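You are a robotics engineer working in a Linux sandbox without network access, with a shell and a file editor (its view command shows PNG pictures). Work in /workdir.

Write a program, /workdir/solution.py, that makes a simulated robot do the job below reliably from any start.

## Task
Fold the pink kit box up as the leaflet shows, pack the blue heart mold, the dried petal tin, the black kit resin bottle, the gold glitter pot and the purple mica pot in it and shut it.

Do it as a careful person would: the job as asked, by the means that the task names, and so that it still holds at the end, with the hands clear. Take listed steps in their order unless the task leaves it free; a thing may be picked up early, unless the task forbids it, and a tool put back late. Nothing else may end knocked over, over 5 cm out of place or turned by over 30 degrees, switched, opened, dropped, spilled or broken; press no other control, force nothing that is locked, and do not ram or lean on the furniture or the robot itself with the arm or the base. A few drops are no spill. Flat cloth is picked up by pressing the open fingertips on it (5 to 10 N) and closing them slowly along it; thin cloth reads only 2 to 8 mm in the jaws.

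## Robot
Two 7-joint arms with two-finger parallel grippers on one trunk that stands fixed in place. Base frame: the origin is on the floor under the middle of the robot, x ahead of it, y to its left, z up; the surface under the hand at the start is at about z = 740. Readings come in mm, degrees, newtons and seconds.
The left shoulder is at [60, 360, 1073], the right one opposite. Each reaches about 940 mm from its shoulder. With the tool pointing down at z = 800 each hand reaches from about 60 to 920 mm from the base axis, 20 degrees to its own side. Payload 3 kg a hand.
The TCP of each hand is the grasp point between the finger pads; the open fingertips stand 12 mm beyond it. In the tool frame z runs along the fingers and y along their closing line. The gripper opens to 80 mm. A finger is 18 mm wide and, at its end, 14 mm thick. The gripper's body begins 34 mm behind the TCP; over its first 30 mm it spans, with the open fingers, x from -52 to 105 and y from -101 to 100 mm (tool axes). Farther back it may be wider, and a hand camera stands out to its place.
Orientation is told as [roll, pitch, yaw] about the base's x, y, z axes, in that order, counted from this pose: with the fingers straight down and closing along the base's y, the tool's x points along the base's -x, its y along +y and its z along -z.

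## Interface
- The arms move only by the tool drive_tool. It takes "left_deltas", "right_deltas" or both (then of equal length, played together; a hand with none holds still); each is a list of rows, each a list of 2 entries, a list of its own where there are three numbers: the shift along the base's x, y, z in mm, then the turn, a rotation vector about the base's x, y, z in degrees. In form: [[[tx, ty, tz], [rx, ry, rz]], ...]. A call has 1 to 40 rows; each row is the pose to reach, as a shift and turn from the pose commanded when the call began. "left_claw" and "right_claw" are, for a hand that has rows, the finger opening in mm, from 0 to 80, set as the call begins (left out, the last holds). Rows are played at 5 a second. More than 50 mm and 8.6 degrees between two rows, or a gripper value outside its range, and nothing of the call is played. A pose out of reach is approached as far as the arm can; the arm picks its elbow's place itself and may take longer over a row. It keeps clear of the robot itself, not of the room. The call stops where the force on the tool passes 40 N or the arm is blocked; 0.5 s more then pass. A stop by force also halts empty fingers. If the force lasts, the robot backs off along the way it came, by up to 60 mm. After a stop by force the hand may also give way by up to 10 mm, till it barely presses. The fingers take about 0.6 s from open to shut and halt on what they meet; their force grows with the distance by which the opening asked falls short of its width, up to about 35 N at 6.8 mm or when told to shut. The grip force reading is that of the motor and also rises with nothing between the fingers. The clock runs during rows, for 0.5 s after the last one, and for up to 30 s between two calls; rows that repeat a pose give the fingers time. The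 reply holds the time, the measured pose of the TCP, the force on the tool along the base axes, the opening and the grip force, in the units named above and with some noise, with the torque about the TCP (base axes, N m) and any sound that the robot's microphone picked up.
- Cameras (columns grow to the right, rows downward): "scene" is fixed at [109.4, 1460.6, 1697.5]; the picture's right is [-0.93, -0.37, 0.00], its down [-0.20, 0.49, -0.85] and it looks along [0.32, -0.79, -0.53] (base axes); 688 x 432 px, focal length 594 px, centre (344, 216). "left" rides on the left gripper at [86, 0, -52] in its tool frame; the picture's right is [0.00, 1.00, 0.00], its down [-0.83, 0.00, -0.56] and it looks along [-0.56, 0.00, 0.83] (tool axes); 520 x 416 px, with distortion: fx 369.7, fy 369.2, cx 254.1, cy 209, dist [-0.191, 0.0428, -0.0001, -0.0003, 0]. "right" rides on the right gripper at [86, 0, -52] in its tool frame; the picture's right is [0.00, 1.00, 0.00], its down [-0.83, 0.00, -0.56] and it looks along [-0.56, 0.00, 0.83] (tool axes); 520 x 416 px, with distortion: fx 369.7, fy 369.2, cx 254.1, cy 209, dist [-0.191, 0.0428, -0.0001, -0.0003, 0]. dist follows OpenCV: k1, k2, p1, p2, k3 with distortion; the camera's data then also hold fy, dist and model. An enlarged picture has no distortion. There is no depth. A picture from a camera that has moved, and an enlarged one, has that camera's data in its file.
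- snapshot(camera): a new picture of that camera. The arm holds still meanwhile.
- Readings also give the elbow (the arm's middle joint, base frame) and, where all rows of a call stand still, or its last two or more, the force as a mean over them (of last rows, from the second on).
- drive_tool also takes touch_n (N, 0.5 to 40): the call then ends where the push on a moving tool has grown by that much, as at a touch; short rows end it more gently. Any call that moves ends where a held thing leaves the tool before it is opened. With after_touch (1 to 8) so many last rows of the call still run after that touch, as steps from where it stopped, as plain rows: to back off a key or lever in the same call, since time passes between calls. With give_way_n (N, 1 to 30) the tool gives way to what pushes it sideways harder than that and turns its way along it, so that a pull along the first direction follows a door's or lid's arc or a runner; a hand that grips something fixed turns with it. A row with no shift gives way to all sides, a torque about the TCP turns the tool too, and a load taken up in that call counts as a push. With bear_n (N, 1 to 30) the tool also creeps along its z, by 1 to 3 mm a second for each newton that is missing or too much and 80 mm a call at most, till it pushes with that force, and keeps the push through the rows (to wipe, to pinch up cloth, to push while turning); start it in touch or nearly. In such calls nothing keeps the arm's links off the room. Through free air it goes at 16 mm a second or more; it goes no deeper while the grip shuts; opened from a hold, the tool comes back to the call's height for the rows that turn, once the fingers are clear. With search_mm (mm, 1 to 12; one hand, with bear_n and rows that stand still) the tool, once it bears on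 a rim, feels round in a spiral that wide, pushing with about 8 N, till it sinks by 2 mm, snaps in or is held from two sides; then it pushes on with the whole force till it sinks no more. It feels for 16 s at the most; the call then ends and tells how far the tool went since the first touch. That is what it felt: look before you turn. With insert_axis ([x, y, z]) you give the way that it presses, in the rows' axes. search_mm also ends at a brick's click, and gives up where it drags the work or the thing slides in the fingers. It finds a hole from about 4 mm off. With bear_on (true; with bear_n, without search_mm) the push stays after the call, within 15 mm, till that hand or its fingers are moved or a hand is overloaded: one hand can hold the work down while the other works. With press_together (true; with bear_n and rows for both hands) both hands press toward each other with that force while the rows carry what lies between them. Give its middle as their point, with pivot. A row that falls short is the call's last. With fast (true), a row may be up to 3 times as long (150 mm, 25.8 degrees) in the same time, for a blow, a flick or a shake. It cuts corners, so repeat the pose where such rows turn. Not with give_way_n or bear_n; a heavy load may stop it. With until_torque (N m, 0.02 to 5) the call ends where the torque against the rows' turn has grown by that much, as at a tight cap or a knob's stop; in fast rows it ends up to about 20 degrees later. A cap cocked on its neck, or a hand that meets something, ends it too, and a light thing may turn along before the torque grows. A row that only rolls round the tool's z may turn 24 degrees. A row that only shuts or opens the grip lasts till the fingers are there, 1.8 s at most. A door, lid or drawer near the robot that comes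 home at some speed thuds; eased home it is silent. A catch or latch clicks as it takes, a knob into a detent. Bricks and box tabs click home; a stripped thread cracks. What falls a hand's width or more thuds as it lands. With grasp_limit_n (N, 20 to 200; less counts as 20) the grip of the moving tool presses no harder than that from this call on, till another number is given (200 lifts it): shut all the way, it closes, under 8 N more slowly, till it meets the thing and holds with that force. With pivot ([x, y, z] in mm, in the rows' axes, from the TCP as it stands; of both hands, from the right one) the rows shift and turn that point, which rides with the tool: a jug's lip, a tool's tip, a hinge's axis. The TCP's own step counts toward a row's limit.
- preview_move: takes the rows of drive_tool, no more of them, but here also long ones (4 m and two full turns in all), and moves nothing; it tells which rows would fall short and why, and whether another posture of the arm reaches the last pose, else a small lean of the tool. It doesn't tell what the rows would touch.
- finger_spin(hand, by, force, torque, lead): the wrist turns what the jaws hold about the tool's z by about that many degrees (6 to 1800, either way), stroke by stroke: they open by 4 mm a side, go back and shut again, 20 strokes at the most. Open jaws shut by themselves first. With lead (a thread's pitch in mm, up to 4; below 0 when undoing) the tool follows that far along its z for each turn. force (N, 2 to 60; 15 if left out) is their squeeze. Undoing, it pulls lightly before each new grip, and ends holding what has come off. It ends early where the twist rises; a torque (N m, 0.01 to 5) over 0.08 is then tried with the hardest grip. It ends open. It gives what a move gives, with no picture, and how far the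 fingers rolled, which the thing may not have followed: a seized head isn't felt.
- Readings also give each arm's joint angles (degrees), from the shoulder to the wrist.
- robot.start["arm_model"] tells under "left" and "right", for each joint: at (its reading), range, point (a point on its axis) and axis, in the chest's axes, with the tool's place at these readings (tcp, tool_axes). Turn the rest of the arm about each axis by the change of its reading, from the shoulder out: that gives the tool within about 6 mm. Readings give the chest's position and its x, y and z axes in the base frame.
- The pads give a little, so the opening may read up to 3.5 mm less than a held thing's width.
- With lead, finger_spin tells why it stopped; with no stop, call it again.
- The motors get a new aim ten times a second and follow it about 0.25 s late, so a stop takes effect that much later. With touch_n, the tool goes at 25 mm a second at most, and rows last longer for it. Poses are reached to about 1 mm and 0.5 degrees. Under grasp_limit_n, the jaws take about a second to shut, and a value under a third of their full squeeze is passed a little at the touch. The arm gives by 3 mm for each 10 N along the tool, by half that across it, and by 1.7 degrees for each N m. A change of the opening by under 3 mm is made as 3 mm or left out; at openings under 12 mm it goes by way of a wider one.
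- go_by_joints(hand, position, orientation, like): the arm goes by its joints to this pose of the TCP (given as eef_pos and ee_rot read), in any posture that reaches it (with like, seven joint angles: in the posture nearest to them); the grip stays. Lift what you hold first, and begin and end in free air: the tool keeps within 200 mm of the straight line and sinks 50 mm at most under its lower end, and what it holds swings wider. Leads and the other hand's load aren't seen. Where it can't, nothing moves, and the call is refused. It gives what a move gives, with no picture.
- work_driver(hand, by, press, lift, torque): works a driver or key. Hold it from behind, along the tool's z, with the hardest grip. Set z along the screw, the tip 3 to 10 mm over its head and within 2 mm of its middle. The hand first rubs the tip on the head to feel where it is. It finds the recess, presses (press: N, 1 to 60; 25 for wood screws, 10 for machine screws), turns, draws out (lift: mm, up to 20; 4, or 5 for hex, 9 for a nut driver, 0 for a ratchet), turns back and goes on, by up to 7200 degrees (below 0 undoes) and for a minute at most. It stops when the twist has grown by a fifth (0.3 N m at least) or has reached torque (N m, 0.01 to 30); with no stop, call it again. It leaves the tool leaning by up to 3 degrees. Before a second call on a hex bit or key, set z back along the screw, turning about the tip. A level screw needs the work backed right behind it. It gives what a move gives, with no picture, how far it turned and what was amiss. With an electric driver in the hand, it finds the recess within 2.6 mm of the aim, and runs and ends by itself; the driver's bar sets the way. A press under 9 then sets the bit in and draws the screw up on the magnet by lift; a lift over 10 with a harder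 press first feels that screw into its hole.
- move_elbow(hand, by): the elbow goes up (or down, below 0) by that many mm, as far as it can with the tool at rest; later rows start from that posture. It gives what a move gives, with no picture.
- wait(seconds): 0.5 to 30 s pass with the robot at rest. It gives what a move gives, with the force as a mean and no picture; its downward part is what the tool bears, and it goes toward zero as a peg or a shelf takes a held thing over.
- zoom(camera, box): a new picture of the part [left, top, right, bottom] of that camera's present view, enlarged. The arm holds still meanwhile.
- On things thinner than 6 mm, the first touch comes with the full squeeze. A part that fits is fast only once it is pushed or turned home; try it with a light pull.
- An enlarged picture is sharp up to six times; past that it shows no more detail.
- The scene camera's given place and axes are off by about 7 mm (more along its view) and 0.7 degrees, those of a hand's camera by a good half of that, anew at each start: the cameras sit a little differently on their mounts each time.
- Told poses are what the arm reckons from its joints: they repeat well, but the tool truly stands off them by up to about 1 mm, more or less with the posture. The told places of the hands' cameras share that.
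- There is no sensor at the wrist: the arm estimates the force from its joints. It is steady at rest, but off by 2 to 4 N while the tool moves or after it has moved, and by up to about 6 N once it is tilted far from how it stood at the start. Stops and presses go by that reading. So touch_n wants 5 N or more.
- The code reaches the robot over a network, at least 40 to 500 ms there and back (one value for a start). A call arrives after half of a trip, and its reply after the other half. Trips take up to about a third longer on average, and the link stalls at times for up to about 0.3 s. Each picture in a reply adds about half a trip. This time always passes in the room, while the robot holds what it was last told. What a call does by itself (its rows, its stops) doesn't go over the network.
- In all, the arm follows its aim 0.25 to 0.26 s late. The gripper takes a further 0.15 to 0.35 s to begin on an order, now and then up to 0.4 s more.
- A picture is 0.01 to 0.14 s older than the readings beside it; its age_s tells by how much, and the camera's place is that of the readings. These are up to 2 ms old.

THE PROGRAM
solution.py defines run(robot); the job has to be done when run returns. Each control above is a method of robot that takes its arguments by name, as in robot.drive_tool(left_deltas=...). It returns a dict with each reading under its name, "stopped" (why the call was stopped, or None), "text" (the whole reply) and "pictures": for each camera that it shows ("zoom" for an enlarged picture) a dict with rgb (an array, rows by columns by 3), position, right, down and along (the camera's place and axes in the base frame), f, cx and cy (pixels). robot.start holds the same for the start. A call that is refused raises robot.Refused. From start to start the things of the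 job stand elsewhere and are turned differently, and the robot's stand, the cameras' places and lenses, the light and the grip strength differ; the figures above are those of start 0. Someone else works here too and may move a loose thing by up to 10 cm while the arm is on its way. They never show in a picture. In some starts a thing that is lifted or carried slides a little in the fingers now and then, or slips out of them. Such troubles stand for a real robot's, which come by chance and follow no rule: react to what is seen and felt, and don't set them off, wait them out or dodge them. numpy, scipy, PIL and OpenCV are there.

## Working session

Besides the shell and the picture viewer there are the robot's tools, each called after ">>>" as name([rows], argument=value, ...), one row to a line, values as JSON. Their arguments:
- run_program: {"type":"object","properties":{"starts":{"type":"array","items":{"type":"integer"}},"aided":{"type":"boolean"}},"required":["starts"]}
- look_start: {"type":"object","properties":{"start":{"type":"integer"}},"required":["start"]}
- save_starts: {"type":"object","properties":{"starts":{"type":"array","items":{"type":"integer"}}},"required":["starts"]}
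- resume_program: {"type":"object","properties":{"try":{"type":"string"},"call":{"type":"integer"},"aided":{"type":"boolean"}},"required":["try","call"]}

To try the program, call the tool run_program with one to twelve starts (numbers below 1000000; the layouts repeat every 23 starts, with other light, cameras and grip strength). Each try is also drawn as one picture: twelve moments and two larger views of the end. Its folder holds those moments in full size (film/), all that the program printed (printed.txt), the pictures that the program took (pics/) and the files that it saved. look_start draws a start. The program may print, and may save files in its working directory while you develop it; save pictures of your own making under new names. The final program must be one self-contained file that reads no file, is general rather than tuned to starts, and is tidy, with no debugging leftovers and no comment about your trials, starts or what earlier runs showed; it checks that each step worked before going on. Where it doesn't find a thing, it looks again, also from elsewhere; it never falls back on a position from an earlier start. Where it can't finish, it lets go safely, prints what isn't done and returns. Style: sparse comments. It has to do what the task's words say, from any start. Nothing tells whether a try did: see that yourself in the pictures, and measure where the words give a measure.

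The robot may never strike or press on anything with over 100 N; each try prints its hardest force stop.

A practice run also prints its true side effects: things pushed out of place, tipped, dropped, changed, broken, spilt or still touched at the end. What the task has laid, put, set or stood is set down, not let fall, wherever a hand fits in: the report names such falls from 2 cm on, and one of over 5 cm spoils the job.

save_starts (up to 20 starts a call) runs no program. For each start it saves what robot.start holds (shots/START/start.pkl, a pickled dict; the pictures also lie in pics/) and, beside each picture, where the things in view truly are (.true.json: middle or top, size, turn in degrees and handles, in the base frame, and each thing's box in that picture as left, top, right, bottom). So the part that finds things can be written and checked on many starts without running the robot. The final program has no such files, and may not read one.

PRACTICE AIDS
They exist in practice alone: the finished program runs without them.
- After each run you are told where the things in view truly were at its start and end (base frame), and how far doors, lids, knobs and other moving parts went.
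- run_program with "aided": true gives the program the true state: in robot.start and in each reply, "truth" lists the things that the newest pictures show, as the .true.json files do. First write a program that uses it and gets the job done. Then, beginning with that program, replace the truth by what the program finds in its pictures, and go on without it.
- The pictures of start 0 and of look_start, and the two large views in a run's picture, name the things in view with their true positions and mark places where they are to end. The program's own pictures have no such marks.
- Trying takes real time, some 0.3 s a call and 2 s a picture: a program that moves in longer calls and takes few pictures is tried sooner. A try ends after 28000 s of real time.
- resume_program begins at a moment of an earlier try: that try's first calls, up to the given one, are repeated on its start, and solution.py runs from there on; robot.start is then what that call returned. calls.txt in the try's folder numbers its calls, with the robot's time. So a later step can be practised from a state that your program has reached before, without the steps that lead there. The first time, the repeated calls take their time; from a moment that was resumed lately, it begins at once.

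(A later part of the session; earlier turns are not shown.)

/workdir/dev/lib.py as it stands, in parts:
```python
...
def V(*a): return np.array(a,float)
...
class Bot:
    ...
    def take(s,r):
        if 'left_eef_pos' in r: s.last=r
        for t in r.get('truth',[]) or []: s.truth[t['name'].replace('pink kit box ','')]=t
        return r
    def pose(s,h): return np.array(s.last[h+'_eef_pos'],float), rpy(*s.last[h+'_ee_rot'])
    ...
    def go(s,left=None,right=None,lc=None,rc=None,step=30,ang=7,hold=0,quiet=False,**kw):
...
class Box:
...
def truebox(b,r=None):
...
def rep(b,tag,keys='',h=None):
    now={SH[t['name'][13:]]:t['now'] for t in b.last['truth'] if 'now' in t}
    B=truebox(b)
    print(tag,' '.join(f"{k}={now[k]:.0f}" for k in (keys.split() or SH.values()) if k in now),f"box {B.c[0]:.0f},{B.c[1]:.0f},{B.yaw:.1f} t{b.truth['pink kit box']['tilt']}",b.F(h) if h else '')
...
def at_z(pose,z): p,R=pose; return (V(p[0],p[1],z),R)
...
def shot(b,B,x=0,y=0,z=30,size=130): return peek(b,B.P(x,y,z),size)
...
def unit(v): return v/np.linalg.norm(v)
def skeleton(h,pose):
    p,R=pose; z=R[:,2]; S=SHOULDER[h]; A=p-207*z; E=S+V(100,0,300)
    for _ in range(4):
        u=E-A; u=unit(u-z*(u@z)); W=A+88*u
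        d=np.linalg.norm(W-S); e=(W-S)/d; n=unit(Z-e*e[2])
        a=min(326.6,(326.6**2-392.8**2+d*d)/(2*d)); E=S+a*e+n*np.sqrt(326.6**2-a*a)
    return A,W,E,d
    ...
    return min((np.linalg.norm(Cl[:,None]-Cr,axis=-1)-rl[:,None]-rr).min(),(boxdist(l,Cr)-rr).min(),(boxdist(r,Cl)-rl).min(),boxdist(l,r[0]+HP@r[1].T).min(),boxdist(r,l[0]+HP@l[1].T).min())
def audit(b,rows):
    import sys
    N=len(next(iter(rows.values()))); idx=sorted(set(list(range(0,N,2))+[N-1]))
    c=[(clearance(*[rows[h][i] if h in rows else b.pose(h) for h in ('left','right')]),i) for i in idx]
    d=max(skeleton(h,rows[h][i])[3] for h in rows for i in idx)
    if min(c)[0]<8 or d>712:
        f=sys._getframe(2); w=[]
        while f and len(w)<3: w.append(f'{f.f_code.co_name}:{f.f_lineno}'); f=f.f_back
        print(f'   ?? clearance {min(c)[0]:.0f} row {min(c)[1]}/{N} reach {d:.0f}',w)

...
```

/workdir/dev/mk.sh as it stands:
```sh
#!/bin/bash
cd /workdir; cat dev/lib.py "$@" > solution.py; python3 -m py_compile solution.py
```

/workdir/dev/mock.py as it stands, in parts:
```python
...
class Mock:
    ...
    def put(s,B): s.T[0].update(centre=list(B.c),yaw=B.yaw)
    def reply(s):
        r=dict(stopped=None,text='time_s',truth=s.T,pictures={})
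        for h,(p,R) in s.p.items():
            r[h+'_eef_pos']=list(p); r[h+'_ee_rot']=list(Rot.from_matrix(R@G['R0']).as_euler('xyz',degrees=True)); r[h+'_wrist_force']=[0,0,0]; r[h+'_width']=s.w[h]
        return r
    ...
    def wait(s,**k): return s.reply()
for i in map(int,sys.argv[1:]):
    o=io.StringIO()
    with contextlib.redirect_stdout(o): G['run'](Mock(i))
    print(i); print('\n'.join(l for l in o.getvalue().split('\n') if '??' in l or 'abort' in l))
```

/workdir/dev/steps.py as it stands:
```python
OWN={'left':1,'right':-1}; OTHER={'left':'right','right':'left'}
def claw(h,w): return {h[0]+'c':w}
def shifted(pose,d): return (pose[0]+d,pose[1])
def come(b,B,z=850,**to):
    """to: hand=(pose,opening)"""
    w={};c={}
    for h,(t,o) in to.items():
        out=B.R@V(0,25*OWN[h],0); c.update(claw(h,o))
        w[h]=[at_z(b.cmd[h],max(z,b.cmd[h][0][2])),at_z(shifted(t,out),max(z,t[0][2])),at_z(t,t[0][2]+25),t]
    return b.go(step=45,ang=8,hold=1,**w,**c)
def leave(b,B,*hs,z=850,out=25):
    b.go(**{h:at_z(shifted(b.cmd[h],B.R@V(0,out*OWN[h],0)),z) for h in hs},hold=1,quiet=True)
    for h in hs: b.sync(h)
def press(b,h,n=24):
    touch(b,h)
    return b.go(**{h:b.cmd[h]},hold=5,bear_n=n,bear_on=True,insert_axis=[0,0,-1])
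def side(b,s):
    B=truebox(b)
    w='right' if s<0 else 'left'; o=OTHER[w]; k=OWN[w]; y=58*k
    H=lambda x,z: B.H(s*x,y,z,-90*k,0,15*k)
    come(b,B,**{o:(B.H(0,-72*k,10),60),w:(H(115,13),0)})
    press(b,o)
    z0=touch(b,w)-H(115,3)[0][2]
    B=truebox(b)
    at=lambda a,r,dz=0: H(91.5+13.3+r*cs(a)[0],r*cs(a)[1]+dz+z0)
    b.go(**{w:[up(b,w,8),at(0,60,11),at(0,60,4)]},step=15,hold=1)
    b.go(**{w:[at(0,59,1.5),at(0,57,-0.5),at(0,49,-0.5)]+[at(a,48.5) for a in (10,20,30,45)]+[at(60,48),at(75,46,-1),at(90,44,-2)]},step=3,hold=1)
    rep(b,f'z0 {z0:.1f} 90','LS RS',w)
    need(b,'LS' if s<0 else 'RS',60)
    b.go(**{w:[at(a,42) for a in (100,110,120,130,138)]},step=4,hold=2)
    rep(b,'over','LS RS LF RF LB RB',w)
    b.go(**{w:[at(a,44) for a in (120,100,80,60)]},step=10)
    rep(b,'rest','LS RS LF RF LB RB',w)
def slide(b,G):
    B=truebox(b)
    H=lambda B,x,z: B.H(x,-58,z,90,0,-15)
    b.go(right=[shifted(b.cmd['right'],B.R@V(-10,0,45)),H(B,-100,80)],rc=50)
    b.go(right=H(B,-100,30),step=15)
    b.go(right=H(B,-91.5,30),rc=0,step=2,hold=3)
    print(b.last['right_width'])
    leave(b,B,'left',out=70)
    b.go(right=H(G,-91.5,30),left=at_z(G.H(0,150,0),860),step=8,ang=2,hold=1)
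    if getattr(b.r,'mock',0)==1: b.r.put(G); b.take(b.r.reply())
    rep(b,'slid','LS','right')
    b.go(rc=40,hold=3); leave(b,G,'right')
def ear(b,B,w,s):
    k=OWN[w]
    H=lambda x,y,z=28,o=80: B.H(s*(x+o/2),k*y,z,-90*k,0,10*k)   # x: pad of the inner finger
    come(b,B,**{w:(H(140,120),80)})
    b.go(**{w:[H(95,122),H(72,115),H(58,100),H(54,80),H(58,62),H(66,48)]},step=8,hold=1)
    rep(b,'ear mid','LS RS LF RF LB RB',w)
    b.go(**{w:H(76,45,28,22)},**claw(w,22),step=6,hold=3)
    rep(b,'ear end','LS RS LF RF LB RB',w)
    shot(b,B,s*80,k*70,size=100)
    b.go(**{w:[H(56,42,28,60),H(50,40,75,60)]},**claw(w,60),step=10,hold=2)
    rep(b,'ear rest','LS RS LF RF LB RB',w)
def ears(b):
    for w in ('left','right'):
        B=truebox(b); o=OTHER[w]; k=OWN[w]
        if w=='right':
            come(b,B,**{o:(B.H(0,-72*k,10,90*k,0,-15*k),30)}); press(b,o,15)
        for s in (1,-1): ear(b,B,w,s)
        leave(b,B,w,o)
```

```bash
cd /workdir; python3 - <<'E'
s=open('dev/lib.py').read()
s=s.replace('''def audit(b,rows):''','''def keep(h,pose):
    q=[182.5,250.7,54.4,-62.9,44.2,54.5,103.,97.6,10.7,52.6,61.9,27.5]
    A,W,E,d=skeleton(h,pose); p,R=pose; z=R[:,2]; u=unit(W-A); ax=np.cross(z,u); y=R[:,1]; f=(E-W)/392.8; t=np.linspace(0,1,5)[:,None]
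    return np.concatenate([p-z*(q[0]+t*(q[1]-q[0])),W+ax*(q[3]+t*(q[4]-q[3])),p-z*q[6]+y*q[7]*(2*t-1),W+f*(20+t*200)+ax*q[9],A+u*88*t]),np.repeat([q[2],q[5],q[8],q[10],q[11]],5)
def planner(l,r):
    a,ra=keep('left',l); c,rc=keep('right',r)
    return (np.linalg.norm(a[:,None]-c,axis=-1)-ra[:,None]-rc).min()
def audit(b,rows):''')
s=s.replace('''    if min(c)[0]<8 or d>712:''','''    pl=min(planner(*[rows[h][i] if h in rows else b.pose(h) for h in ('left','right')]) for i in idx)
    if min(c)[0]<8 or d>712 or pl<12:''')
s=s.replace("row {min(c)[1]}/{N} reach","row {min(c)[1]}/{N} planner {pl:.0f} reach")
open('dev/lib.py','w').write(s)
s=open('dev/steps.py').read()
s=s.replace("def side(b,s):","def holder(B,o,y=55): return B.H(0,y*OWN[o],12,0,0,15*OWN[o])\ndef side(b,s,w):")
s=s.replace("    w='right' if s<0 else 'left'; o=OTHER[w]","    o=OTHER[w]")
s=s.replace("o:(B.H(0,-72*k,10),60)","o:(holder(B,o),0)")
s=s.replace("(B.H(0,-72*k,10,90*k,0,-15*k),30)","(holder(B,o),0)")
a=s.index('def slide'); c=s.index('def ear(')
s=s[:a]+'''def slide(b,G,w):
    B=truebox(b); o=OTHER[w]; k=OWN[w]
    H=lambda B,x,z: B.H(x,58*k,z,-90*k,0,15*k)
    b.go(**{w:[shifted(b.cmd[w],B.R@V(-10,0,45)),H(B,-100,80)]},**claw(w,50))
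    b.go(**{w:H(B,-100,30)},step=15)
    b.go(**{w:H(B,-91.5,30)},**claw(w,0),step=2,hold=3)
    print(b.last[w+'_width'])
    leave(b,B,o,out=70)
    b.go(**{w:H(G,-91.5,30),o:at_z(holder(G,o,130),860)},step=8,ang=2,hold=1)
    if getattr(b.r,'mock',0)==1: b.r.put(G); b.take(b.r.reply())
    rep(b,'slid','LS',w)
    b.go(**claw(w,40),hold=3); leave(b,G,w)
'''+s[c:]
open('dev/steps.py','w').write(s)
E
cat > dev/e1.py <<'E'
def main(b):
    w='left' if truebox(b).yaw<5 else 'right'
    side(b,-1,w)
    slide(b,Box((595,215),-8),w)
    side(b,1,'left')
    B=truebox(b); leave(b,B,'left')
    ears(b)
    shot(b,truebox(b),size=170)
E
dev/mk.sh dev/steps.py dev/e1.py; python3 dev/mock.py $(seq 0 19) | grep -v "clearance 92"
```

```text
0
   ?? clearance 5 row 22/23 planner 24 reach 646 ['ear:223', 'ears:235', 'main:243']
   ?? clearance 2 row 4/7 planner 18 reach 571 ['ear:225', 'ears:235', 'main:243']
   ?? clearance -1 row 0/8 planner 15 reach 556 ['ear:228', 'ears:235', 'main:243']
   ?? clearance 5 row 22/23 planner 38 reach 383 ['ear:223', 'ears:235', 'main:243']
   ?? clearance 2 row 4/7 planner 34 reach 388 ['ear:225', 'ears:235', 'main:243']
   ?? clearance -1 row 0/8 planner 32 reach 389 ['ear:228', 'ears:235', 'main:243']
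   ?? clearance -12 row 14/17 planner 7 reach 479 ['come:182', 'ears:234', 'main:243']
   ?? clearance -0 row 0/7 planner 4 reach 484 ['touch:117', 'press:187', 'ears:234']
   ?? clearance 5 row 0/6 planner 5 reach 481 ['press:188', 'ears:234', 'main:243']
   ?? clearance 5 row 0/17 planner 5 reach 715 ['come:182', 'ear:222', 'ears:235']
   ?? clearance 5 row 22/23 planner 36 reach 709 ['ear:223', 'ears:235', 'main:243']
   ?? clearance 2 row 4/7 planner 30 reach 704 ['ear:225', 'ears:235', 'main:243']
   ?? clearance -1 row 0/8 planner 27 reach 698 ['ear:228', 'ears:235', 'main:243']
   ?? clearance 5 row 22/23 planner 8 reach 578 ['ear:223', 'ears:235', 'main:243']
   ?? clearance 2 row 4/7 planner -1 reach 590 ['ear:225', 'ears:235', 'main:243']
   ?? clearance -1 row 0/8 planner -7 reach 593 ['ear:228', 'ears:235', 'main:243']
   ?? clearance 17 row 0/5 planner 4 reach 586 ['leave:184', 'ears:236', 'main:243']
1
   ?? clearance 5 row 22/23 planner 24 reach 646 ['ear:223', 'ears:235', 'main:243']
   ?? clearance 2 row 4/7 planner 18 reach 571 ['ear:225', 'ears:235', 'main:243']
   ?? clearance -1 row 0/8 planner 15 reach 556 ['ear:228', 'ears:235', 'main:243']
   ?? clearance 5 row 22/23 planner 38 reach 383 ['ear:223', 'ears:235', 'main:243']
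   ?? clearance 2 row 4/7 planner 34 reach 388 ['ear:225', 'ears:235', 'main:243']
   ?? clearance -1 row 0/8 planner 32 reach 389 ['ear:228', 'ears:235', 'main:243']
   ?? clearance -12 row 14/17 planner 7 reach 479 ['come:182', 'ears:234', 'main:243']
   ?? clearance -0 row 0/7 planner 4 reach 484 ['touch:117', 'press:187', 'ears:234']
   ?? clearance 5 row 0/6 planner 5 reach 481 ['press:188', 'ears:234', 'main:243']
   ?? clearance 5 row 0/17 planner 5 reach 715 ['come:182', 'ear:222', 'ears:235']
   ?? clearance 5 row 22/23 planner 36 reach 709 ['ear:223', 'ears:235', 'main:243']
   ?? clearance 2 row 4/7 planner 30 reach 704 ['ear:225', 'ears:235', 'main:243']
   ?? clearance -1 row 0/8 planner 27 reach 698 ['ear:228', 'ears:235', 'main:243']
   ?? clearance 5 row 22/23 planner 8 reach 578 ['ear:223', 'ears:235', 'main:243']
   ?? clearance 2 row 4/7 planner -1 reach 590 ['ear:225', 'ears:235', 'main:243']
   ?? clearance -1 row 0/8 planner -7 reach 593 ['ear:228', 'ears:235', 'main:243']
   ?? clearance 17 row 0/5 planner 4 reach 586 ['leave:184', 'ears:236', 'main:243']
2
   ?? clearance 5 row 22/23 planner 24 reach 646 ['ear:223', 'ears:235', 'main:243']
   ?? clearance 2 row 4/7 planner 18 reach 571 ['ear:225', 'ears:235', 'main:243']
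   ?? clearance -1 row 0/8 planner 15 reach 556 ['ear:228', 'ears:235', 'main:243']
   ?? clearance 5 row 22/23 planner 38 reach 383 ['ear:223', 'ears:235', 'main:243']
   ?? clearance 2 row 4/7 planner 34 reach 388 ['ear:225', 'ears:235', 'main:243']
   ?? clearance -1 row 0/8 planner 32 reach 389 ['ear:228', 'ears:235', 'main:243']
   ?? clearance -12 row 14/17 planner 7 reach 479 ['come:182', 'ears:234', 'main:243']
   ?? clearance -0 row 0/7 planner 4 reach 484 ['touch:117', 'press:187', 'ears:234']
   ?? clearance 5 row 0/6 planner 5 reach 481 ['press:188', 'ears:234', 'main:243']
   ?? clearance 5 row 0/17 planner 5 reach 715 ['come:182', 'ear:222', 'ears:235']
   ?? clearance 5 row 22/23 planner 36 reach 709 ['ear:223', 'ears:235', 'main:243']
   ?? clearance 2 row 4/7 planner 30 reach 704 ['ear:225', 'ears:235', 'main:243']
   ?? clearance -1 row 0/8 planner 27 reach 698 ['ear:228', 'ears:235', 'main:243']
   ?? clearance 5 row 22/23 planner 8 reach 578 ['ear:223', 'ears:235', 'main:243']
   ?? clearance 2 row 4/7 planner -1 reach 590 ['ear:225', 'ears:235', 'main:243']
   ?? clearance -1 row 0/8 planner -7 reach 593 ['ear:228', 'ears:235', 'main:243']
   ?? clearance 17 row 0/5 planner 4 reach 586 ['leave:184', 'ears:236', 'main:243']
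3
   ?? clearance 5 row 22/23 planner 24 reach 646 ['ear:223', 'ears:235', 'main:243']
   ?? clearance 2 row 4/7 planner 18 reach 571 ['ear:225', 'ears:235', 'main:243']
   ?? clearance -1 row 0/8 planner 15 reach 556 ['ear:228', 'ears:235', 'main:243']
   ?? clearance 5 row 22/23 planner 38 reach 383 ['ear:223', 'ears:235', 'main:243']
   ?? clearance 2 row 4/7 planner 34 reach 388 ['ear:225', 'ears:235', 'main:243']
   ?? clearance -1 row 0/8 planner 32 reach 389 ['ear:228', 'ears:235', 'main:243']
   ?? clearance -12 row 14/17 planner 7 reach 479 ['come:182', 'ears:234', 'main:243']
   ?? clearance -0 row 0/7 planner 4 reach 484 ['touch:117', 'press:187', 'ears:234']
   ?? clearance 5 row 0/6 planner 5 reach 481 ['press:188', 'ears:234', 'main:243']
   ?? clearance 5 row 0/17 planner 5 reach 715 ['come:182', 'ear:222', 'ears:235']
   ?? clearance 5 row 22/23 planner 36 reach 709 ['ear:223', 'ears:235', 'main:243']
   ?? clearance 2 row 4/7 planner 30 reach 704 ['ear:225', 'ears:235', 'main:243']
   ?? clearance -1 row 0/8 planner 27 reach 698 ['ear:228', 'ears:235', 'main:243']
   ?? clearance 5 row 22/23 planner 8 reach 578 ['ear:223', 'ears:235', 'main:243']
   ?? clearance 2 row 4/7 planner -1 reach 590 ['ear:225', 'ears:235', 'main:243']
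   ?? clearance -1 row 0/8 planner -7 reach 593 ['ear:228', 'ears:235', 'main:243']
   ?? clearance 17 row 0/5 planner 4 reach 586 ['leave:184', 'ears:236', 'main:243']
4
   ?? clearance 5 row 22/23 planner 24 reach 646 ['ear:223', 'ears:235', 'main:243']
   ?? clearance 2 row 4/7 planner 18 reach 571 ['ear:225', 'ears:235', 'main:243']
   ?? clearance -1 row 0/8 planner 15 reach 556 ['ear:228', 'ears:235', 'main:243']
   ?? clearance 5 row 22/23 planner 38 reach 383 ['ear:223', 'ears:235', 'main:243']
   ?? clearance 2 row 4/7 planner 34 reach 388 ['ear:225', 'ears:235', 'main:243']
   ?? clearance -1 row 0/8 planner 32 reach 389 ['ear:228', 'ears:235', 'main:243']
   ?? clearance -12 row 14/17 planner 7 reach 479 ['come:182', 'ears:234', 'main:243']
   ?? clearance -0 row 0/7 planner 4 reach 484 ['touch:117', 'press:187', 'ears:234']
   ?? clearance 5 row 0/6 planner 5 reach 481 ['press:188', 'ears:234', 'main:243']
   ?? clearance 5 row 0/17 planner 5 reach 715 ['come:182', 'ear:222', 'ears:235']
   ?? clearance 5 row 22/23 planner 36 reach 709 ['ear:223', 'ears:235', 'main:243']
   ?? clearance 2 row 4/7 planner 30 reach 704 ['ear:225', 'ears:235', 'main:243']
   ?? clearance -1 row 0/8 planner 27 reach 698 ['ear:228', 'ears:235', 'main:243']
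   ?? clearance 5 row 22/23 planner 8 reach 578 ['ear:223', 'ears:235', 'main:243']
   ?? clearance 2 row 4/7 planner -1 reach 590 ['ear:225', 'ears:235', 'main:243']
   ?? clearance -1 row 0/8 planner -7 reach 593 ['ear:228', 'ears:235', 'main:243']
   ?? clearance 17 row 0/5 planner 4 reach 586 ['leave:184', 'ears:236', 'main:243']
5
   ?? clearance 5 row 22/23 planner 24 reach 646 ['ear:223', 'ears:235', 'main:243']
   ?? clearance 2 row 4/7 planner 18 reach 571 ['ear:225', 'ears:235', 'main:243']
   ?? clearance -1 row 0/8 planner 15 reach 556 ['ear:228', 'ears:235', 'main:243']
   ?? clearance 5 row 22/23 planner 38 reach 383 ['ear:223', 'ears:235', 'main:243']
   ?? clearance 2 row 4/7 planner 34 reach 388 ['ear:225', 'ears:235', 'main:243']
   ?? clearance -1 row 0/8 planner 32 reach 389 ['ear:228', 'ears:235', 'main:243']
   ?? clearance -12 row 14/17 planner 7 reach 479 ['come:182', 'ears:234', 'main:243']
   ?? clearance -0 row 0/7 planner 4 reach 484 ['touch:117', 'press:187', 'ears:234']
   ?? clearance 5 row 0/6 planner 5 reach 481 ['press:188', 'ears:234', 'main:243']
   ?? clearance 5 row 0/17 planner 5 reach 715 ['come:182', 'ear:222', 'ears:235']
   ?? clearance 5 row 22/23 planner 36 reach 709 ['ear:223', 'ears:235', 'main:243']
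   ?? clearance 2 row 4/7 planner 30 reach 704 ['ear:225', 'ears:235', 'main:243']
   ?? clearance -1 row 0/8 planner 27 reach 698 ['ear:228', 'ears:235', 'main:243']
   ?? clearance 5 row 22/23 planner 8 reach 578 ['ear:223', 'ears:235', 'main:243']
   ?? clearance 2 row 4/7 planner -1 reach 590 ['ear:225', 'ears:235', 'main:243']
   ?? clearance -1 row 0/8 planner -7 reach 593 ['ear:228', 'ears:235', 'main:243']
   ?? clearance 17 row 0/5 planner 4 reach 586 ['leave:184', 'ears:236', 'main:243']
6
   ?? clearance 5 row 22/23 planner 24 reach 646 ['ear:223', 'ears:235', 'main:243']
   ?? clearance 2 row 4/7 planner 18 reach 571 ['ear:225', 'ears:235', 'main:243']
   ?? clearance -1 row 0/8 planner 15 reach 556 ['ear:228', 'ears:235', 'main:243']
   ?? clearance 5 row 22/23 planner 38 reach 383 ['ear:223', 'ears:235', 'main:243']
   ?? clearance 2 row 4/7 planner 34 reach 388 ['ear:225', 'ears:235', 'main:243']
   ?? clearance -1 row 0/8 planner 32 reach 389 ['ear:228', 'ears:235', 'main:243']
   ?? clearance -12 row 14/17 planner 7 reach 479 ['come:182', 'ears:234', 'main:243']
   ?? clearance -0 row 0/7 planner 4 reach 484 ['touch:117', 'press:187', 'ears:234']
   ?? clearance 5 row 0/6 planner 5 reach 481 ['press:188', 'ears:234', 'main:243']
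   ?? clearance 5 row 0/17 planner 5 reach 715 ['come:182', 'ear:222', 'ears:235']
   ?? clearance 5 row 22/23 planner 36 reach 709 ['ear:223', 'ears:235', 'main:243']
   ?? clearance 2 row 4/7 planner 30 reach 704 ['ear:225', 'ears:235', 'main:243']
   ?? clearance -1 row 0/8 planner 27 reach 698 ['ear:228', 'ears:235', 'main:243']
   ?? clearance 5 row 22/23 planner 8 reach 578 ['ear:223', 'ears:235', 'main:243']
   ?? clearance 2 row 4/7 planner -1 reach 590 ['ear:225', 'ears:235', 'main:243']
   ?? clearance -1 row 0/8 planner -7 reach 593 ['ear:228', 'ears:235', 'main:243']
   ?? clearance 17 row 0/5 planner 4 reach 586 ['leave:184', 'ears:236', 'main:243']
7
   ?? clearance 5 row 22/23 planner 24 reach 646 ['ear:223', 'ears:235', 'main:243']
   ?? clearance 2 row 4/7 planner 18 reach 571 ['ear:225', 'ears:235', 'main:243']
   ?? clearance -1 row 0/8 planner 15 reach 556 ['ear:228', 'ears:235', 'main:243']
   ?? clearance 5 row 22/23 planner 38 reach 383 ['ear:223', 'ears:235', 'main:243']
   ?? clearance 2 row 4/7 planner 34 reach 388 ['ear:225', 'ears:235', 'main:243']
   ?? clearance -1 row 0/8 planner 32 reach 389 ['ear:228', 'ears:235', 'main:243']
   ?? clearance -12 row 14/17 planner 7 reach 479 ['come:182', 'ears:234', 'main:243']
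   ?? clearance -0 row 0/7 planner 4 reach 484 ['touch:117', 'press:187', 'ears:234']
   ?? clearance 5 row 0/6 planner 5 reach 481 ['press:188', 'ears:234', 'main:243']
   ?? clearance 5 row 0/17 planner 5 reach 715 ['come:182', 'ear:222', 'ears:235']
   ?? clearance 5 row 22/23 planner 36 reach 709 ['ear:223', 'ears:235', 'main:243']
   ?? clearance 2 row 4/7 planner 30 reach 704 ['ear:225', 'ears:235', 'main:243']
   ?? clearance -1 row 0/8 planner 27 reach 698 ['ear:228', 'ears:235', 'main:243']
   ?? clearance 5 row 22/23 planner 8 reach 578 ['ear:223', 'ears:235', 'main:243']
   ?? clearance 2 row 4/7 planner -1 reach 590 ['ear:225', 'ears:235', 'main:243']
   ?? clearance -1 row 0/8 planner -7 reach 593 ['ear:228', 'ears:235', 'main:243']
   ?? clearance 17 row 0/5 planner 4 reach 586 ['leave:184', 'ears:236', 'main:243']
8
   ?? clearance 5 row 22/23 planner 24 reach 646 ['ear:223', 'ears:235', 'main:243']
   ?? clearance 2 row 4/7 planner 18 reach 571 ['ear:225', 'ears:235', 'main:243']
   ?? clearance -1 row 0/8 planner 15 reach 556 ['ear:228', 'ears:235', 'main:243']
   ?? clearance 5 row 22/23 planner 38 reach 383 ['ear:223', 'ears:235', 'main:243']
   ?? clearance 2 row 4/7 planner 34 reach 388 ['ear:225', 'ears:235', 'main:243']
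   ?? clearance -1 row 0/8 planner 32 reach 389 ['ear:228', 'ears:235', 'main:243']
   ?? clearance -12 row 14/17 planner 7 reach 479 ['come:182', 'ears:234', 'main:243']
   ?? clearance -0 row 0/7 planner 4 reach 484 ['touch:117', 'press:187', 'ears:234']
   ?? clearance 5 row 0/6 planner 5 reach 481 ['press:188', 'ears:234', 'main:243']
   ?? clearance 5 row 0/17 planner 5 reach 715 ['come:182', 'ear:222', 'ears:235']
   ?? clearance 5 row 22/23 planner 36 reach 709 ['ear:223', 'ears:235', 'main:243']
   ?? clearance 2 row 4/7 planner 30 reach 704 ['ear:225', 'ears:235', 'main:243']
   ?? clearance -1 row 0/8 planner 27 reach 698 ['ear:228', 'ears:235', 'main:243']
   ?? clearance 5 row 22/23 planner 8 reach 578 ['ear:223', 'ears:235', 'main:243']
   ?? clearance 2 row 4/7 planner -1 reach 590 ['ear:225', 'ears:235', 'main:243']
   ?? clearance -1 row 0/8 planner -7 reach 593 ['ear:228', 'ears:235', 'main:243']
   ?? clearance 17 row 0/5 planner 4 reach 586 ['leave:184', 'ears:236', 'main:243']
9
   ?? clearance 5 row 22/23 planner 24 reach 646 ['ear:223', 'ears:235', 'main:243']
   ?? clearance 2 row 4/7 planner 18 reach 571 ['ear:225', 'ears:235', 'main:243']
   ?? clearance -1 row 0/8 planner 15 reach 556 ['ear:228', 'ears:235', 'main:243']
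   ?? clearance 5 row 22/23 planner 38 reach 383 ['ear:223', 'ears:235', 'main:243']
   ?? clearance 2 row 4/7 planner 34 reach 388 ['ear:225', 'ears:235', 'main:243']
   ?? clearance -1 row 0/8 planner 32 reach 389 ['ear:228', 'ears:235', 'main:243']
   ?? clearance -12 row 14/17 planner 7 reach 479 ['come:182', 'ears:234', 'main:243']
   ?? clearance -0 row 0/7 planner 4 reach 484 ['touch:117', 'press:187', 'ears:234']
   ?? clearance 5 row 0/6 planner 5 reach 481 ['press:188', 'ears:234', 'main:243']
   ?? clearance 5 row 0/17 planner 5 reach 715 ['come:182', 'ear:222', 'ears:235']
   ?? clearance 5 row 22/23 planner 36 reach 709 ['ear:223', 'ears:235', 'main:243']
   ?? clearance 2 row 4/7 planner 30 reach 704 ['ear:225', 'ears:235', 'main:243']
   ?? clearance -1 row 0/8 planner 27 reach 698 ['ear:228', 'ears:235', 'main:243']
   ?? clearance 5 row 22/23 planner 8 reach 578 ['ear:223', 'ears:235', 'main:243']
   ?? clearance 2 row 4/7 planner -1 reach 590 ['ear:225', 'ears:235', 'main:243']
   ?? clearance -1 row 0/8 planner -7 reach 593 ['ear:228', 'ears:235', 'main:243']
   ?? clearance 17 row 0/5 planner 4 reach 586 ['leave:184', 'ears:236', 'main:243']
10
   ?? clearance 5 row 22/23 planner 24 reach 646 ['ear:223', 'ears:235', 'main:243']
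   ?? clearance 2 row 4/7 planner 18 reach 571 ['ear:225', 'ears:235', 'main:243']
   ?? clearance -1 row 0/8 planner 15 reach 556 ['ear:228', 'ears:235', 'main:243']
   ?? clearance 5 row 22/23 planner 38 reach 383 ['ear:223', 'ears:235', 'main:243']
   ?? clearance 2 row 4/7 planner 34 reach 388 ['ear:225', 'ears:235', 'main:243']
   ?? clearance -1 row 0/8 planner 32 reach 389 ['ear:228', 'ears:235', 'main:243']
   ?? clearance -12 row 14/17 planner 7 reach 479 ['come:182', 'ears:234', 'main:243']
   ?? clearance -0 row 0/7 planner 4 reach 484 ['touch:117', 'press:187', 'ears:234']
   ?? clearance 5 row 0/6 planner 5 reach 481 ['press:188', 'ears:234', 'main:243']
   ?? clearance 5 row 0/17 planner 5 reach 715 ['come:182', 'ear:222', 'ears:235']
   ?? clearance 5 row 22/23 planner 36 reach 709 ['ear:223', 'ears:235', 'main:243']
   ?? clearance 2 row 4/7 planner 30 reach 704 ['ear:225', 'ears:235', 'main:243']
   ?? clearance -1 row 0/8 planner 27 reach 698 ['ear:228', 'ears:235', 'main:243']
   ?? clearance 5 row 22/23 planner 8 reach 578 ['ear:223', 'ears:235', 'main:243']
   ?? clearance 2 row 4/7 planner -1 reach 590 ['ear:225', 'ears:235', 'main:243']
   ?? clearance -1 row 0/8 planner -7 reach 593 ['ear:228', 'ears:235', 'main:243']
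   ?? clearance 17 row 0/5 planner 4 reach 586 ['leave:184', 'ears:236', 'main:243']
11
   ?? clearance 5 row 22/23 planner 24 reach 646 ['ear:223', 'ears:235', 'main:243']
   ?? clearance 2 row 4/7 planner 18 reach 571 ['ear:225', 'ears:235', 'main:243']
   ?? clearance -1 row 0/8 planner 15 reach 556 ['ear:228', 'ears:235', 'main:243']
   ?? clearance 5 row 22/23 planner 38 reach 383 ['ear:223', 'ears:235', 'main:243']
   ?? clearance 2 row 4/7 planner 34 reach 388 ['ear:225', 'ears:235', 'main:243']
   ?? clearance -1 row 0/8 planner 32 reach 389 ['ear:228', 'ears:235', 'main:243']
   ?? clearance -12 row 14/17 planner 7 reach 479 ['come:182', 'ears:234', 'main:243']
   ?? clearance -0 row 0/7 planner 4 reach 484 ['touch:117', 'press:187', 'ears:234']
   ?? clearance 5 row 0/6 planner 5 reach 481 ['press:188', 'ears:234', 'main:243']
   ?? clearance 5 row 0/17 planner 5 reach 715 ['come:182', 'ear:222', 'ears:235']
   ?? clearance 5 row 22/23 planner 36 reach 709 ['ear:223', 'ears:235', 'main:243']
   ?? clearance 2 row 4/7 planner 30 reach 704 ['ear:225', 'ears:235', 'main:243']
   ?? clearance -1 row 0/8 planner 27 reach 698 ['ear:228', 'ears:235', 'main:243']
   ?? clearance 5 row 22/23 planner 8 reach 578 ['ear:223', 'ears:235', 'main:243']
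   ?? clearance 2 row 4/7 planner -1 reach 590 ['ear:225', 'ears:235', 'main:243']
   ?? clearance -1 row 0/8 planner -7 reach 593 ['ear:228', 'ears:235', 'main:243']
   ?? clearance 17 row 0/5 planner 4 reach 586 ['leave:184', 'ears:236', 'main:243']
12
   ?? clearance 5 row 22/23 planner 24 reach 646 ['ear:223', 'ears:235', 'main:243']
   ?? clearance 2 row 4/7 planner 18 reach 571 ['ear:225', 'ears:235', 'main:243']
   ?? clearance -1 row 0/8 planner 15 reach 556 ['ear:228', 'ears:235', 'main:243']
   ?? clearance 5 row 22/23 planner 38 reach 383 ['ear:223', 'ears:235', 'main:243']
   ?? clearance 2 row 4/7 planner 34 reach 388 ['ear:225', 'ears:235', 'main:243']
   ?? clearance -1 row 0/8 planner 32 reach 389 ['ear:228', 'ears:235', 'main:243']
   ?? clearance -12 row 14/17 planner 7 reach 479 ['come:182', 'ears:234', 'main:243']
   ?? clearance -0 row 0/7 planner 4 reach 484 ['touch:117', 'press:187', 'ears:234']
   ?? clearance 5 row 0/6 planner 5 reach 481 ['press:188', 'ears:234', 'main:243']
   ?? clearance 5 row 0/17 planner 5 reach 715 ['come:182', 'ear:222', 'ears:235']
   ?? clearance 5 row 22/23 planner 36 reach 709 ['ear:223', 'ears:235', 'main:243']
   ?? clearance 2 row 4/7 planner 30 reach 704 ['ear:225', 'ears:235', 'main:243']
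   ?? clearance -1 row 0/8 planner 27 reach 698 ['ear:228', 'ears:235', 'main:243']
   ?? clearance 5 row 22/23 planner 8 reach 578 ['ear:223', 'ears:235', 'main:243']
   ?? clearance 2 row 4/7 planner -1 reach 590 ['ear:225', 'ears:235', 'main:243']
   ?? clearance -1 row 0/8 planner -7 reach 593 ['ear:228', 'ears:235', 'main:243']
   ?? clearance 17 row 0/5 planner 4 reach 586 ['leave:184', 'ears:236', 'main:243']
13
   ?? clearance 5 row 22/23 planner 24 reach 646 ['ear:223', 'ears:235', 'main:243']
   ?? clearance 2 row 4/7 planner 18 reach 571 ['ear:225', 'ears:235', 'main:243']
   ?? clearance -1 row 0/8 planner 15 reach 556 ['ear:228', 'ears:235', 'main:243']
   ?? clearance 5 row 22/23 planner 38 reach 383 ['ear:223', 'ears:235', 'main:243']
   ?? clearance 2 row 4/7 planner 34 reach 388 ['ear:225', 'ears:235', 'main:243']
   ?? clearance -1 row 0/8 planner 32 reach 389 ['ear:228', 'ears:235', 'main:243']
   ?? clearance -12 row 14/17 planner 7 reach 479 ['come:182', 'ears:234', 'main:243']
   ?? clearance -0 row 0/7 planner 4 reach 484 ['touch:117', 'press:187', 'ears:234']
   ?? clearance 5 row 0/6 planner 5 reach 481 ['press:188', 'ears:234', 'main:243']
   ?? clearance 5 row 0/17 planner 5 reach 715 ['come:182', 'ear:222', 'ears:235']
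   ?? clearance 5 row 22/23 planner 36 reach 709 ['ear:223', 'ears:235', 'main:243']
   ?? clearance 2 row 4/7 planner 30 reach 704 ['ear:225', 'ears:235', 'main:243']
   ?? clearance -1 row 0/8 planner 27 reach 698 ['ear:228', 'ears:235', 'main:243']
   ?? clearance 5 row 22/23 planner 8 reach 578 ['ear:223', 'ears:235', 'main:243']
   ?? clearance 2 row 4/7 planner -1 reach 590 ['ear:225', 'ears:235', 'main:243']
   ?? clearance -1 row 0/8 planner -7 reach 593 ['ear:228', 'ears:235', 'main:243']
   ?? clearance 17 row 0/5 planner 4 reach 586 ['leave:184', 'ears:236', 'main:243']
14
   ?? clearance 5 row 22/23 planner 24 reach 646 ['ear:223', 'ears:235', 'main:243']
   ?? clearance 2 row 4/7 planner 18 reach 571 ['ear:225', 'ears:235', 'main:243']
   ?? clearance -1 row 0/8 planner 15 reach 556 ['ear:228', 'ears:235', 'main:243']
   ?? clearance 5 row 22/23 planner 38 reach 383 ['ear:223', 'ears:235', 'main:243']
   ?? clearance 2 row 4/7 planner 34 reach 388 ['ear:225', 'ears:235', 'main:243']
   ?? clearance -1 row 0/8 planner 32 reach 389 ['ear:228', 'ears:235', 'main:243']
   ?? clearance -12 row 14/17 planner 7 reach 479 ['come:182', 'ears:234', 'main:243']
   ?? clearance -0 row 0/7 planner 4 reach 484 ['touch:117', 'press:187', 'ears:234']
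   ?? clearance 5 row 0/6 planner 5 reach 481 ['press:188', 'ears:234', 'main:243']
   ?? clearance 5 row 0/17 planner 5 reach 715 ['come:182', 'ear:222', 'ears:235']
   ?? clearance 5 row 22/23 planner 36 reach 709 ['ear:223', 'ears:235', 'main:243']
   ?? clearance 2 row 4/7 planner 30 reach 704 ['ear:225', 'ears:235', 'main:243']
   ?? clearance -1 row 0/8 planner 27 reach 698 ['ear:228', 'ears:235', 'main:243']
   ?? clearance 5 row 22/23 planner 8 reach 578 ['ear:223', 'ears:235', 'main:243']
   ?? clearance 2 row 4/7 planner -1 reach 590 ['ear:225', 'ears:235', 'main:243']
   ?? clearance -1 row 0/8 planner -7 reach 593 ['ear:228', 'ears:235', 'main:243']
   ?? clearance 17 row 0/5 planner 4 reach 586 ['leave:184', 'ears:236', 'main:243']
15
   ?? clearance 5 row 22/23 planner 24 reach 646 ['ear:223', 'ears:235', 'main:243']
   ?? clearance 2 row 4/7 planner 18 reach 571 ['ear:225', 'ears:235', 'main:243']
   ?? clearance -1 row 0/8 planner 15 reach 556 ['ear:228', 'ears:235', 'main:243']
   ?? clearance 5 row 22/23 planner 38 reach 383 ['ear:223', 'ears:235', 'main:243']
   ?? clearance 2 row 4/7 planner 34 reach 388 ['ear:225', 'ears:235', 'main:243']
   ?? clearance -1 row 0/8 planner 32 reach 389 ['ear:228', 'ears:235', 'main:243']
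   ?? clearance -12 row 14/17 planner 7 reach 479 ['come:182', 'ears:234', 'main:243']
   ?? clearance -0 row 0/7 planner 4 reach 484 ['touch:117', 'press:187', 'ears:234']
   ?? clearance 5 row 0/6 planner 5 reach 481 ['press:188', 'ears:234', 'main:243']
   ?? clearance 5 row 0/17 planner 5 reach 715 ['come:182', 'ear:222', 'ears:235']
   ?? clearance 5 row 22/23 planner 36 reach 709 ['ear:223', 'ears:235', 'main:243']
   ?? clearance 2 row 4/7 planner 30 reach 704 ['ear:225', 'ears:235', 'main:243']
   ?? clearance -1 row 0/8 planner 27 reach 698 ['ear:228', 'ears:235', 'main:243']
   ?? clearance 5 row 22/23 planner 8 reach 578 ['ear:223', 'ears:235', 'main:243']
   ?? clearance 2 row 4/7 planner -1 reach 590 ['ear:225', 'ears:235', 'main:243']
   ?? clearance -1 row 0/8 planner -7 reach 593 ['ear:228', 'ears:235', 'main:243']
   ?? clearance 17 row 0/5 planner 4 reach 586 ['leave:184', 'ears:236', 'main:243']
16
   ?? clearance 5 row 22/23 planner 24 reach 646 ['ear:223', 'ears:235', 'main:243']
   ?? clearance 2 row 4/7 planner 18 reach 571 ['ear:225', 'ears:235', 'main:243']
   ?? clearance -1 row 0/8 planner 15 reach 556 ['ear:228', 'ears:235', 'main:243']
   ?? clearance 5 row 22/23 planner 38 reach 383 ['ear:223', 'ears:235', 'main:243']
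   ?? clearance 2 row 4/7 planner 34 reach 388 ['ear:225', 'ears:235', 'main:243']
   ?? clearance -1 row 0/8 planner 32 reach 389 ['ear:228', 'ears:235', 'main:243']
   ?? clearance -12 row 14/17 planner 7 reach 479 ['come:182', 'ears:234', 'main:243']
   ?? clearance -0 row 0/7 planner 4 reach 484 ['touch:117', 'press:187', 'ears:234']
   ?? clearance 5 row 0/6 planner 5 reach 481 ['press:188', 'ears:234', 'main:243']
   ?? clearance 5 row 0/17 planner 5 reach 715 ['come:182', 'ear:222', 'ears:235']
   ?? clearance 5 row 22/23 planner 36 reach 709 ['ear:223', 'ears:235', 'main:243']
   ?? clearance 2 row 4/7 planner 30 reach 704 ['ear:225', 'ears:235', 'main:243']
   ?? clearance -1 row 0/8 planner 27 reach 698 ['ear:228', 'ears:235', 'main:243']
   ?? clearance 5 row 22/23 planner 8 reach 578 ['ear:223', 'ears:235', 'main:243']
   ?? clearance 2 row 4/7 planner -1 reach 590 ['ear:225', 'ears:235', 'main:243']
   ?? clearance -1 row 0/8 planner -7 reach 593 ['ear:228', 'ears:235', 'main:243']
   ?? clearance 17 row 0/5 planner 4 reach 586 ['leave:184', 'ears:236', 'main:243']
17
   ?? clearance 5 row 22/23 planner 24 reach 646 ['ear:223', 'ears:235', 'main:243']
   ?? clearance 2 row 4/7 planner 18 reach 571 ['ear:225', 'ears:235', 'main:243']
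   ?? clearance -1 row 0/8 planner 15 reach 556 ['ear:228', 'ears:235', 'main:243']
   ?? clearance 5 row 22/23 planner 38 reach 383 ['ear:223', 'ears:235', 'main:243']
   ?? clearance 2 row 4/7 planner 34 reach 388 ['ear:225', 'ears:235', 'main:243']
   ?? clearance -1 row 0/8 planner 32 reach 389 ['ear:228', 'ears:235', 'main:243']
   ?? clearance -12 row 14/17 planner 7 reach 479 ['come:182', 'ears:234', 'main:243']
   ?? clearance -0 row 0/7 planner 4 reach 484 ['touch:117', 'press:187', 'ears:234']
   ?? clearance 5 row 0/6 planner 5 reach 481 ['press:188', 'ears:234', 'main:243']
   ?? clearance 5 row 0/17 planner 5 reach 715 ['come:182', 'ear:222', 'ears:235']
   ?? clearance 5 row 22/23 planner 36 reach 709 ['ear:223', 'ears:235', 'main:243']
   ?? clearance 2 row 4/7 planner 30 reach 704 ['ear:225', 'ears:235', 'main:243']
   ?? clearance -1 row 0/8 planner 27 reach 698 ['ear:228', 'ears:235', 'main:243']
   ?? clearance 5 row 22/23 planner 8 reach 578 ['ear:223', 'ears:235', 'main:243']
   ?? clearance 2 row 4/7 planner -1 reach 590 ['ear:225', 'ears:235', 'main:243']
   ?? clearance -1 row 0/8 planner -7 reach 593 ['ear:228', 'ears:235', 'main:243']
   ?? clearance 17 row 0/5 planner 4 reach 586 ['leave:184', 'ears:236', 'main:243']
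18
   ?? clearance 5 row 22/23 planner 24 reach 646 ['ear:223', 'ears:235', 'main:243']
   ?? clearance 2 row 4/7 planner 18 reach 571 ['ear:225', 'ears:235', 'main:243']
   ?? clearance -1 row 0/8 planner 15 reach 556 ['ear:228', 'ears:235', 'main:243']
   ?? clearance 5 row 22/23 planner 38 reach 383 ['ear:223', 'ears:235', 'main:243']
   ?? clearance 2 row 4/7 planner 34 reach 388 ['ear:225', 'ears:235', 'main:243']
   ?? clearance -1 row 0/8 planner 32 reach 389 ['ear:228', 'ears:235', 'main:243']
   ?? clearance -12 row 14/17 planner 7 reach 479 ['come:182', 'ears:234', 'main:243']
   ?? clearance -0 row 0/7 planner 4 reach 484 ['touch:117', 'press:187', 'ears:234']
   ?? clearance 5 row 0/6 planner 5 reach 481 ['press:188', 'ears:234', 'main:243']
   ?? clearance 5 row 0/17 planner 5 reach 715 ['come:182', 'ear:222', 'ears:235']
   ?? clearance 5 row 22/23 planner 36 reach 709 ['ear:223', 'ears:235', 'main:243']
   ?? clearance 2 row 4/7 planner 30 reach 704 ['ear:225', 'ears:235', 'main:243']
   ?? clearance -1 row 0/8 planner 27 reach 698 ['ear:228', 'ears:235', 'main:243']
   ?? clearance 5 row 22/23 planner 8 reach 578 ['ear:223', 'ears:235', 'main:243']
   ?? clearance 2 row 4/7 planner -1 reach 590 ['ear:225', 'ears:235', 'main:243']
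   ?? clearance -1 row 0/8 planner -7 reach 593 ['ear:228', 'ears:235', 'main:243']
   ?? clearance 17 row 0/5 planner 4 reach 586 ['leave:184', 'ears:236', 'main:243']
19
   ?? clearance 5 row 22/23 planner 24 reach 646 ['ear:223', 'ears:235', 'main:243']
   ?? clearance 2 row 4/7 planner 18 reach 571 ['ear:225', 'ears:235', 'main:243']
   ?? clearance -1 row 0/8 planner 15 reach 556 ['ear:228', 'ears:235', 'main:243']
   ?? clearance 5 row 22/23 planner 38 reach 383 ['ear:223', 'ears:235', 'main:243']
   ?? clearance 2 row 4/7 planner 34 reach 388 ['ear:225', 'ears:235', 'main:243']
   ?? clearance -1 row 0/8 planner 32 reach 389 ['ear:228', 'ears:235', 'main:243']
   ?? clearance -12 row 14/17 planner 7 reach 479 ['come:182', 'ears:234', 'main:243']
   ?? clearance -0 row 0/7 planner 4 reach 484 ['touch:117', 'press:187', 'ears:234']
   ?? clearance 5 row 0/6 planner 5 reach 481 ['press:188', 'ears:234', 'main:243']
   ?? clearance 5 row 0/17 planner 5 reach 715 ['come:182', 'ear:222', 'ears:235']
   ?? clearance 5 row 22/23 planner 36 reach 709 ['ear:223', 'ears:235', 'main:243']
   ?? clearance 2 row 4/7 planner 30 reach 704 ['ear:225', 'ears:235', 'main:243']
   ?? clearance -1 row 0/8 planner 27 reach 698 ['ear:228', 'ears:235', 'main:243']
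   ?? clearance 5 row 22/23 planner 8 reach 578 ['ear:223', 'ears:235', 'main:243']
   ?? clearance 2 row 4/7 planner -1 reach 590 ['ear:225', 'ears:235', 'main:243']
   ?? clearance -1 row 0/8 planner -7 reach 593 ['ear:228', 'ears:235', 'main:243']
   ?? clearance 17 row 0/5 planner 4 reach 586 ['leave:184', 'ears:236', 'main:243']
```

```bash
cd /workdir; python3 - <<'E'
s=open('dev/mock.py').read()
s=s.replace("for i in map","seen=set()\nfor i in map")
s=s.replace("    print(i); print('\\n'.join(l for l in o.getvalue().split('\\n') if '??' in l or 'abort' in l))","    for l in o.getvalue().split('\\n'):\n        if ('??' in l or 'abort' in l) and l not in seen and len(seen)<25: seen.add(l); print(i,l)")
open('dev/mock.py','w').write(s)
s=open('dev/steps.py').read()
s=s.replace("""        if w=='right':
            come(b,B,**{o:(holder(B,o),0)}); press(b,o,15)""","""        come(b,B,**{o:(holder(B,o,102),0)}); press(b,o,15)""")
s=s.replace("leave(b,B,w,o)","leave(b,B,w,o,out=70)")
s=s.replace("-90*k,0,10*k)","-90*k,0,15*k)")
open('dev/steps.py','w').write(s)
E
sed -i "s/leave(b,B,'left')/leave(b,B,'left','right')/" dev/e1.py
dev/mk.sh dev/steps.py dev/e1.py; python3 dev/mock.py 0 1
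```

```text
(no output)
```

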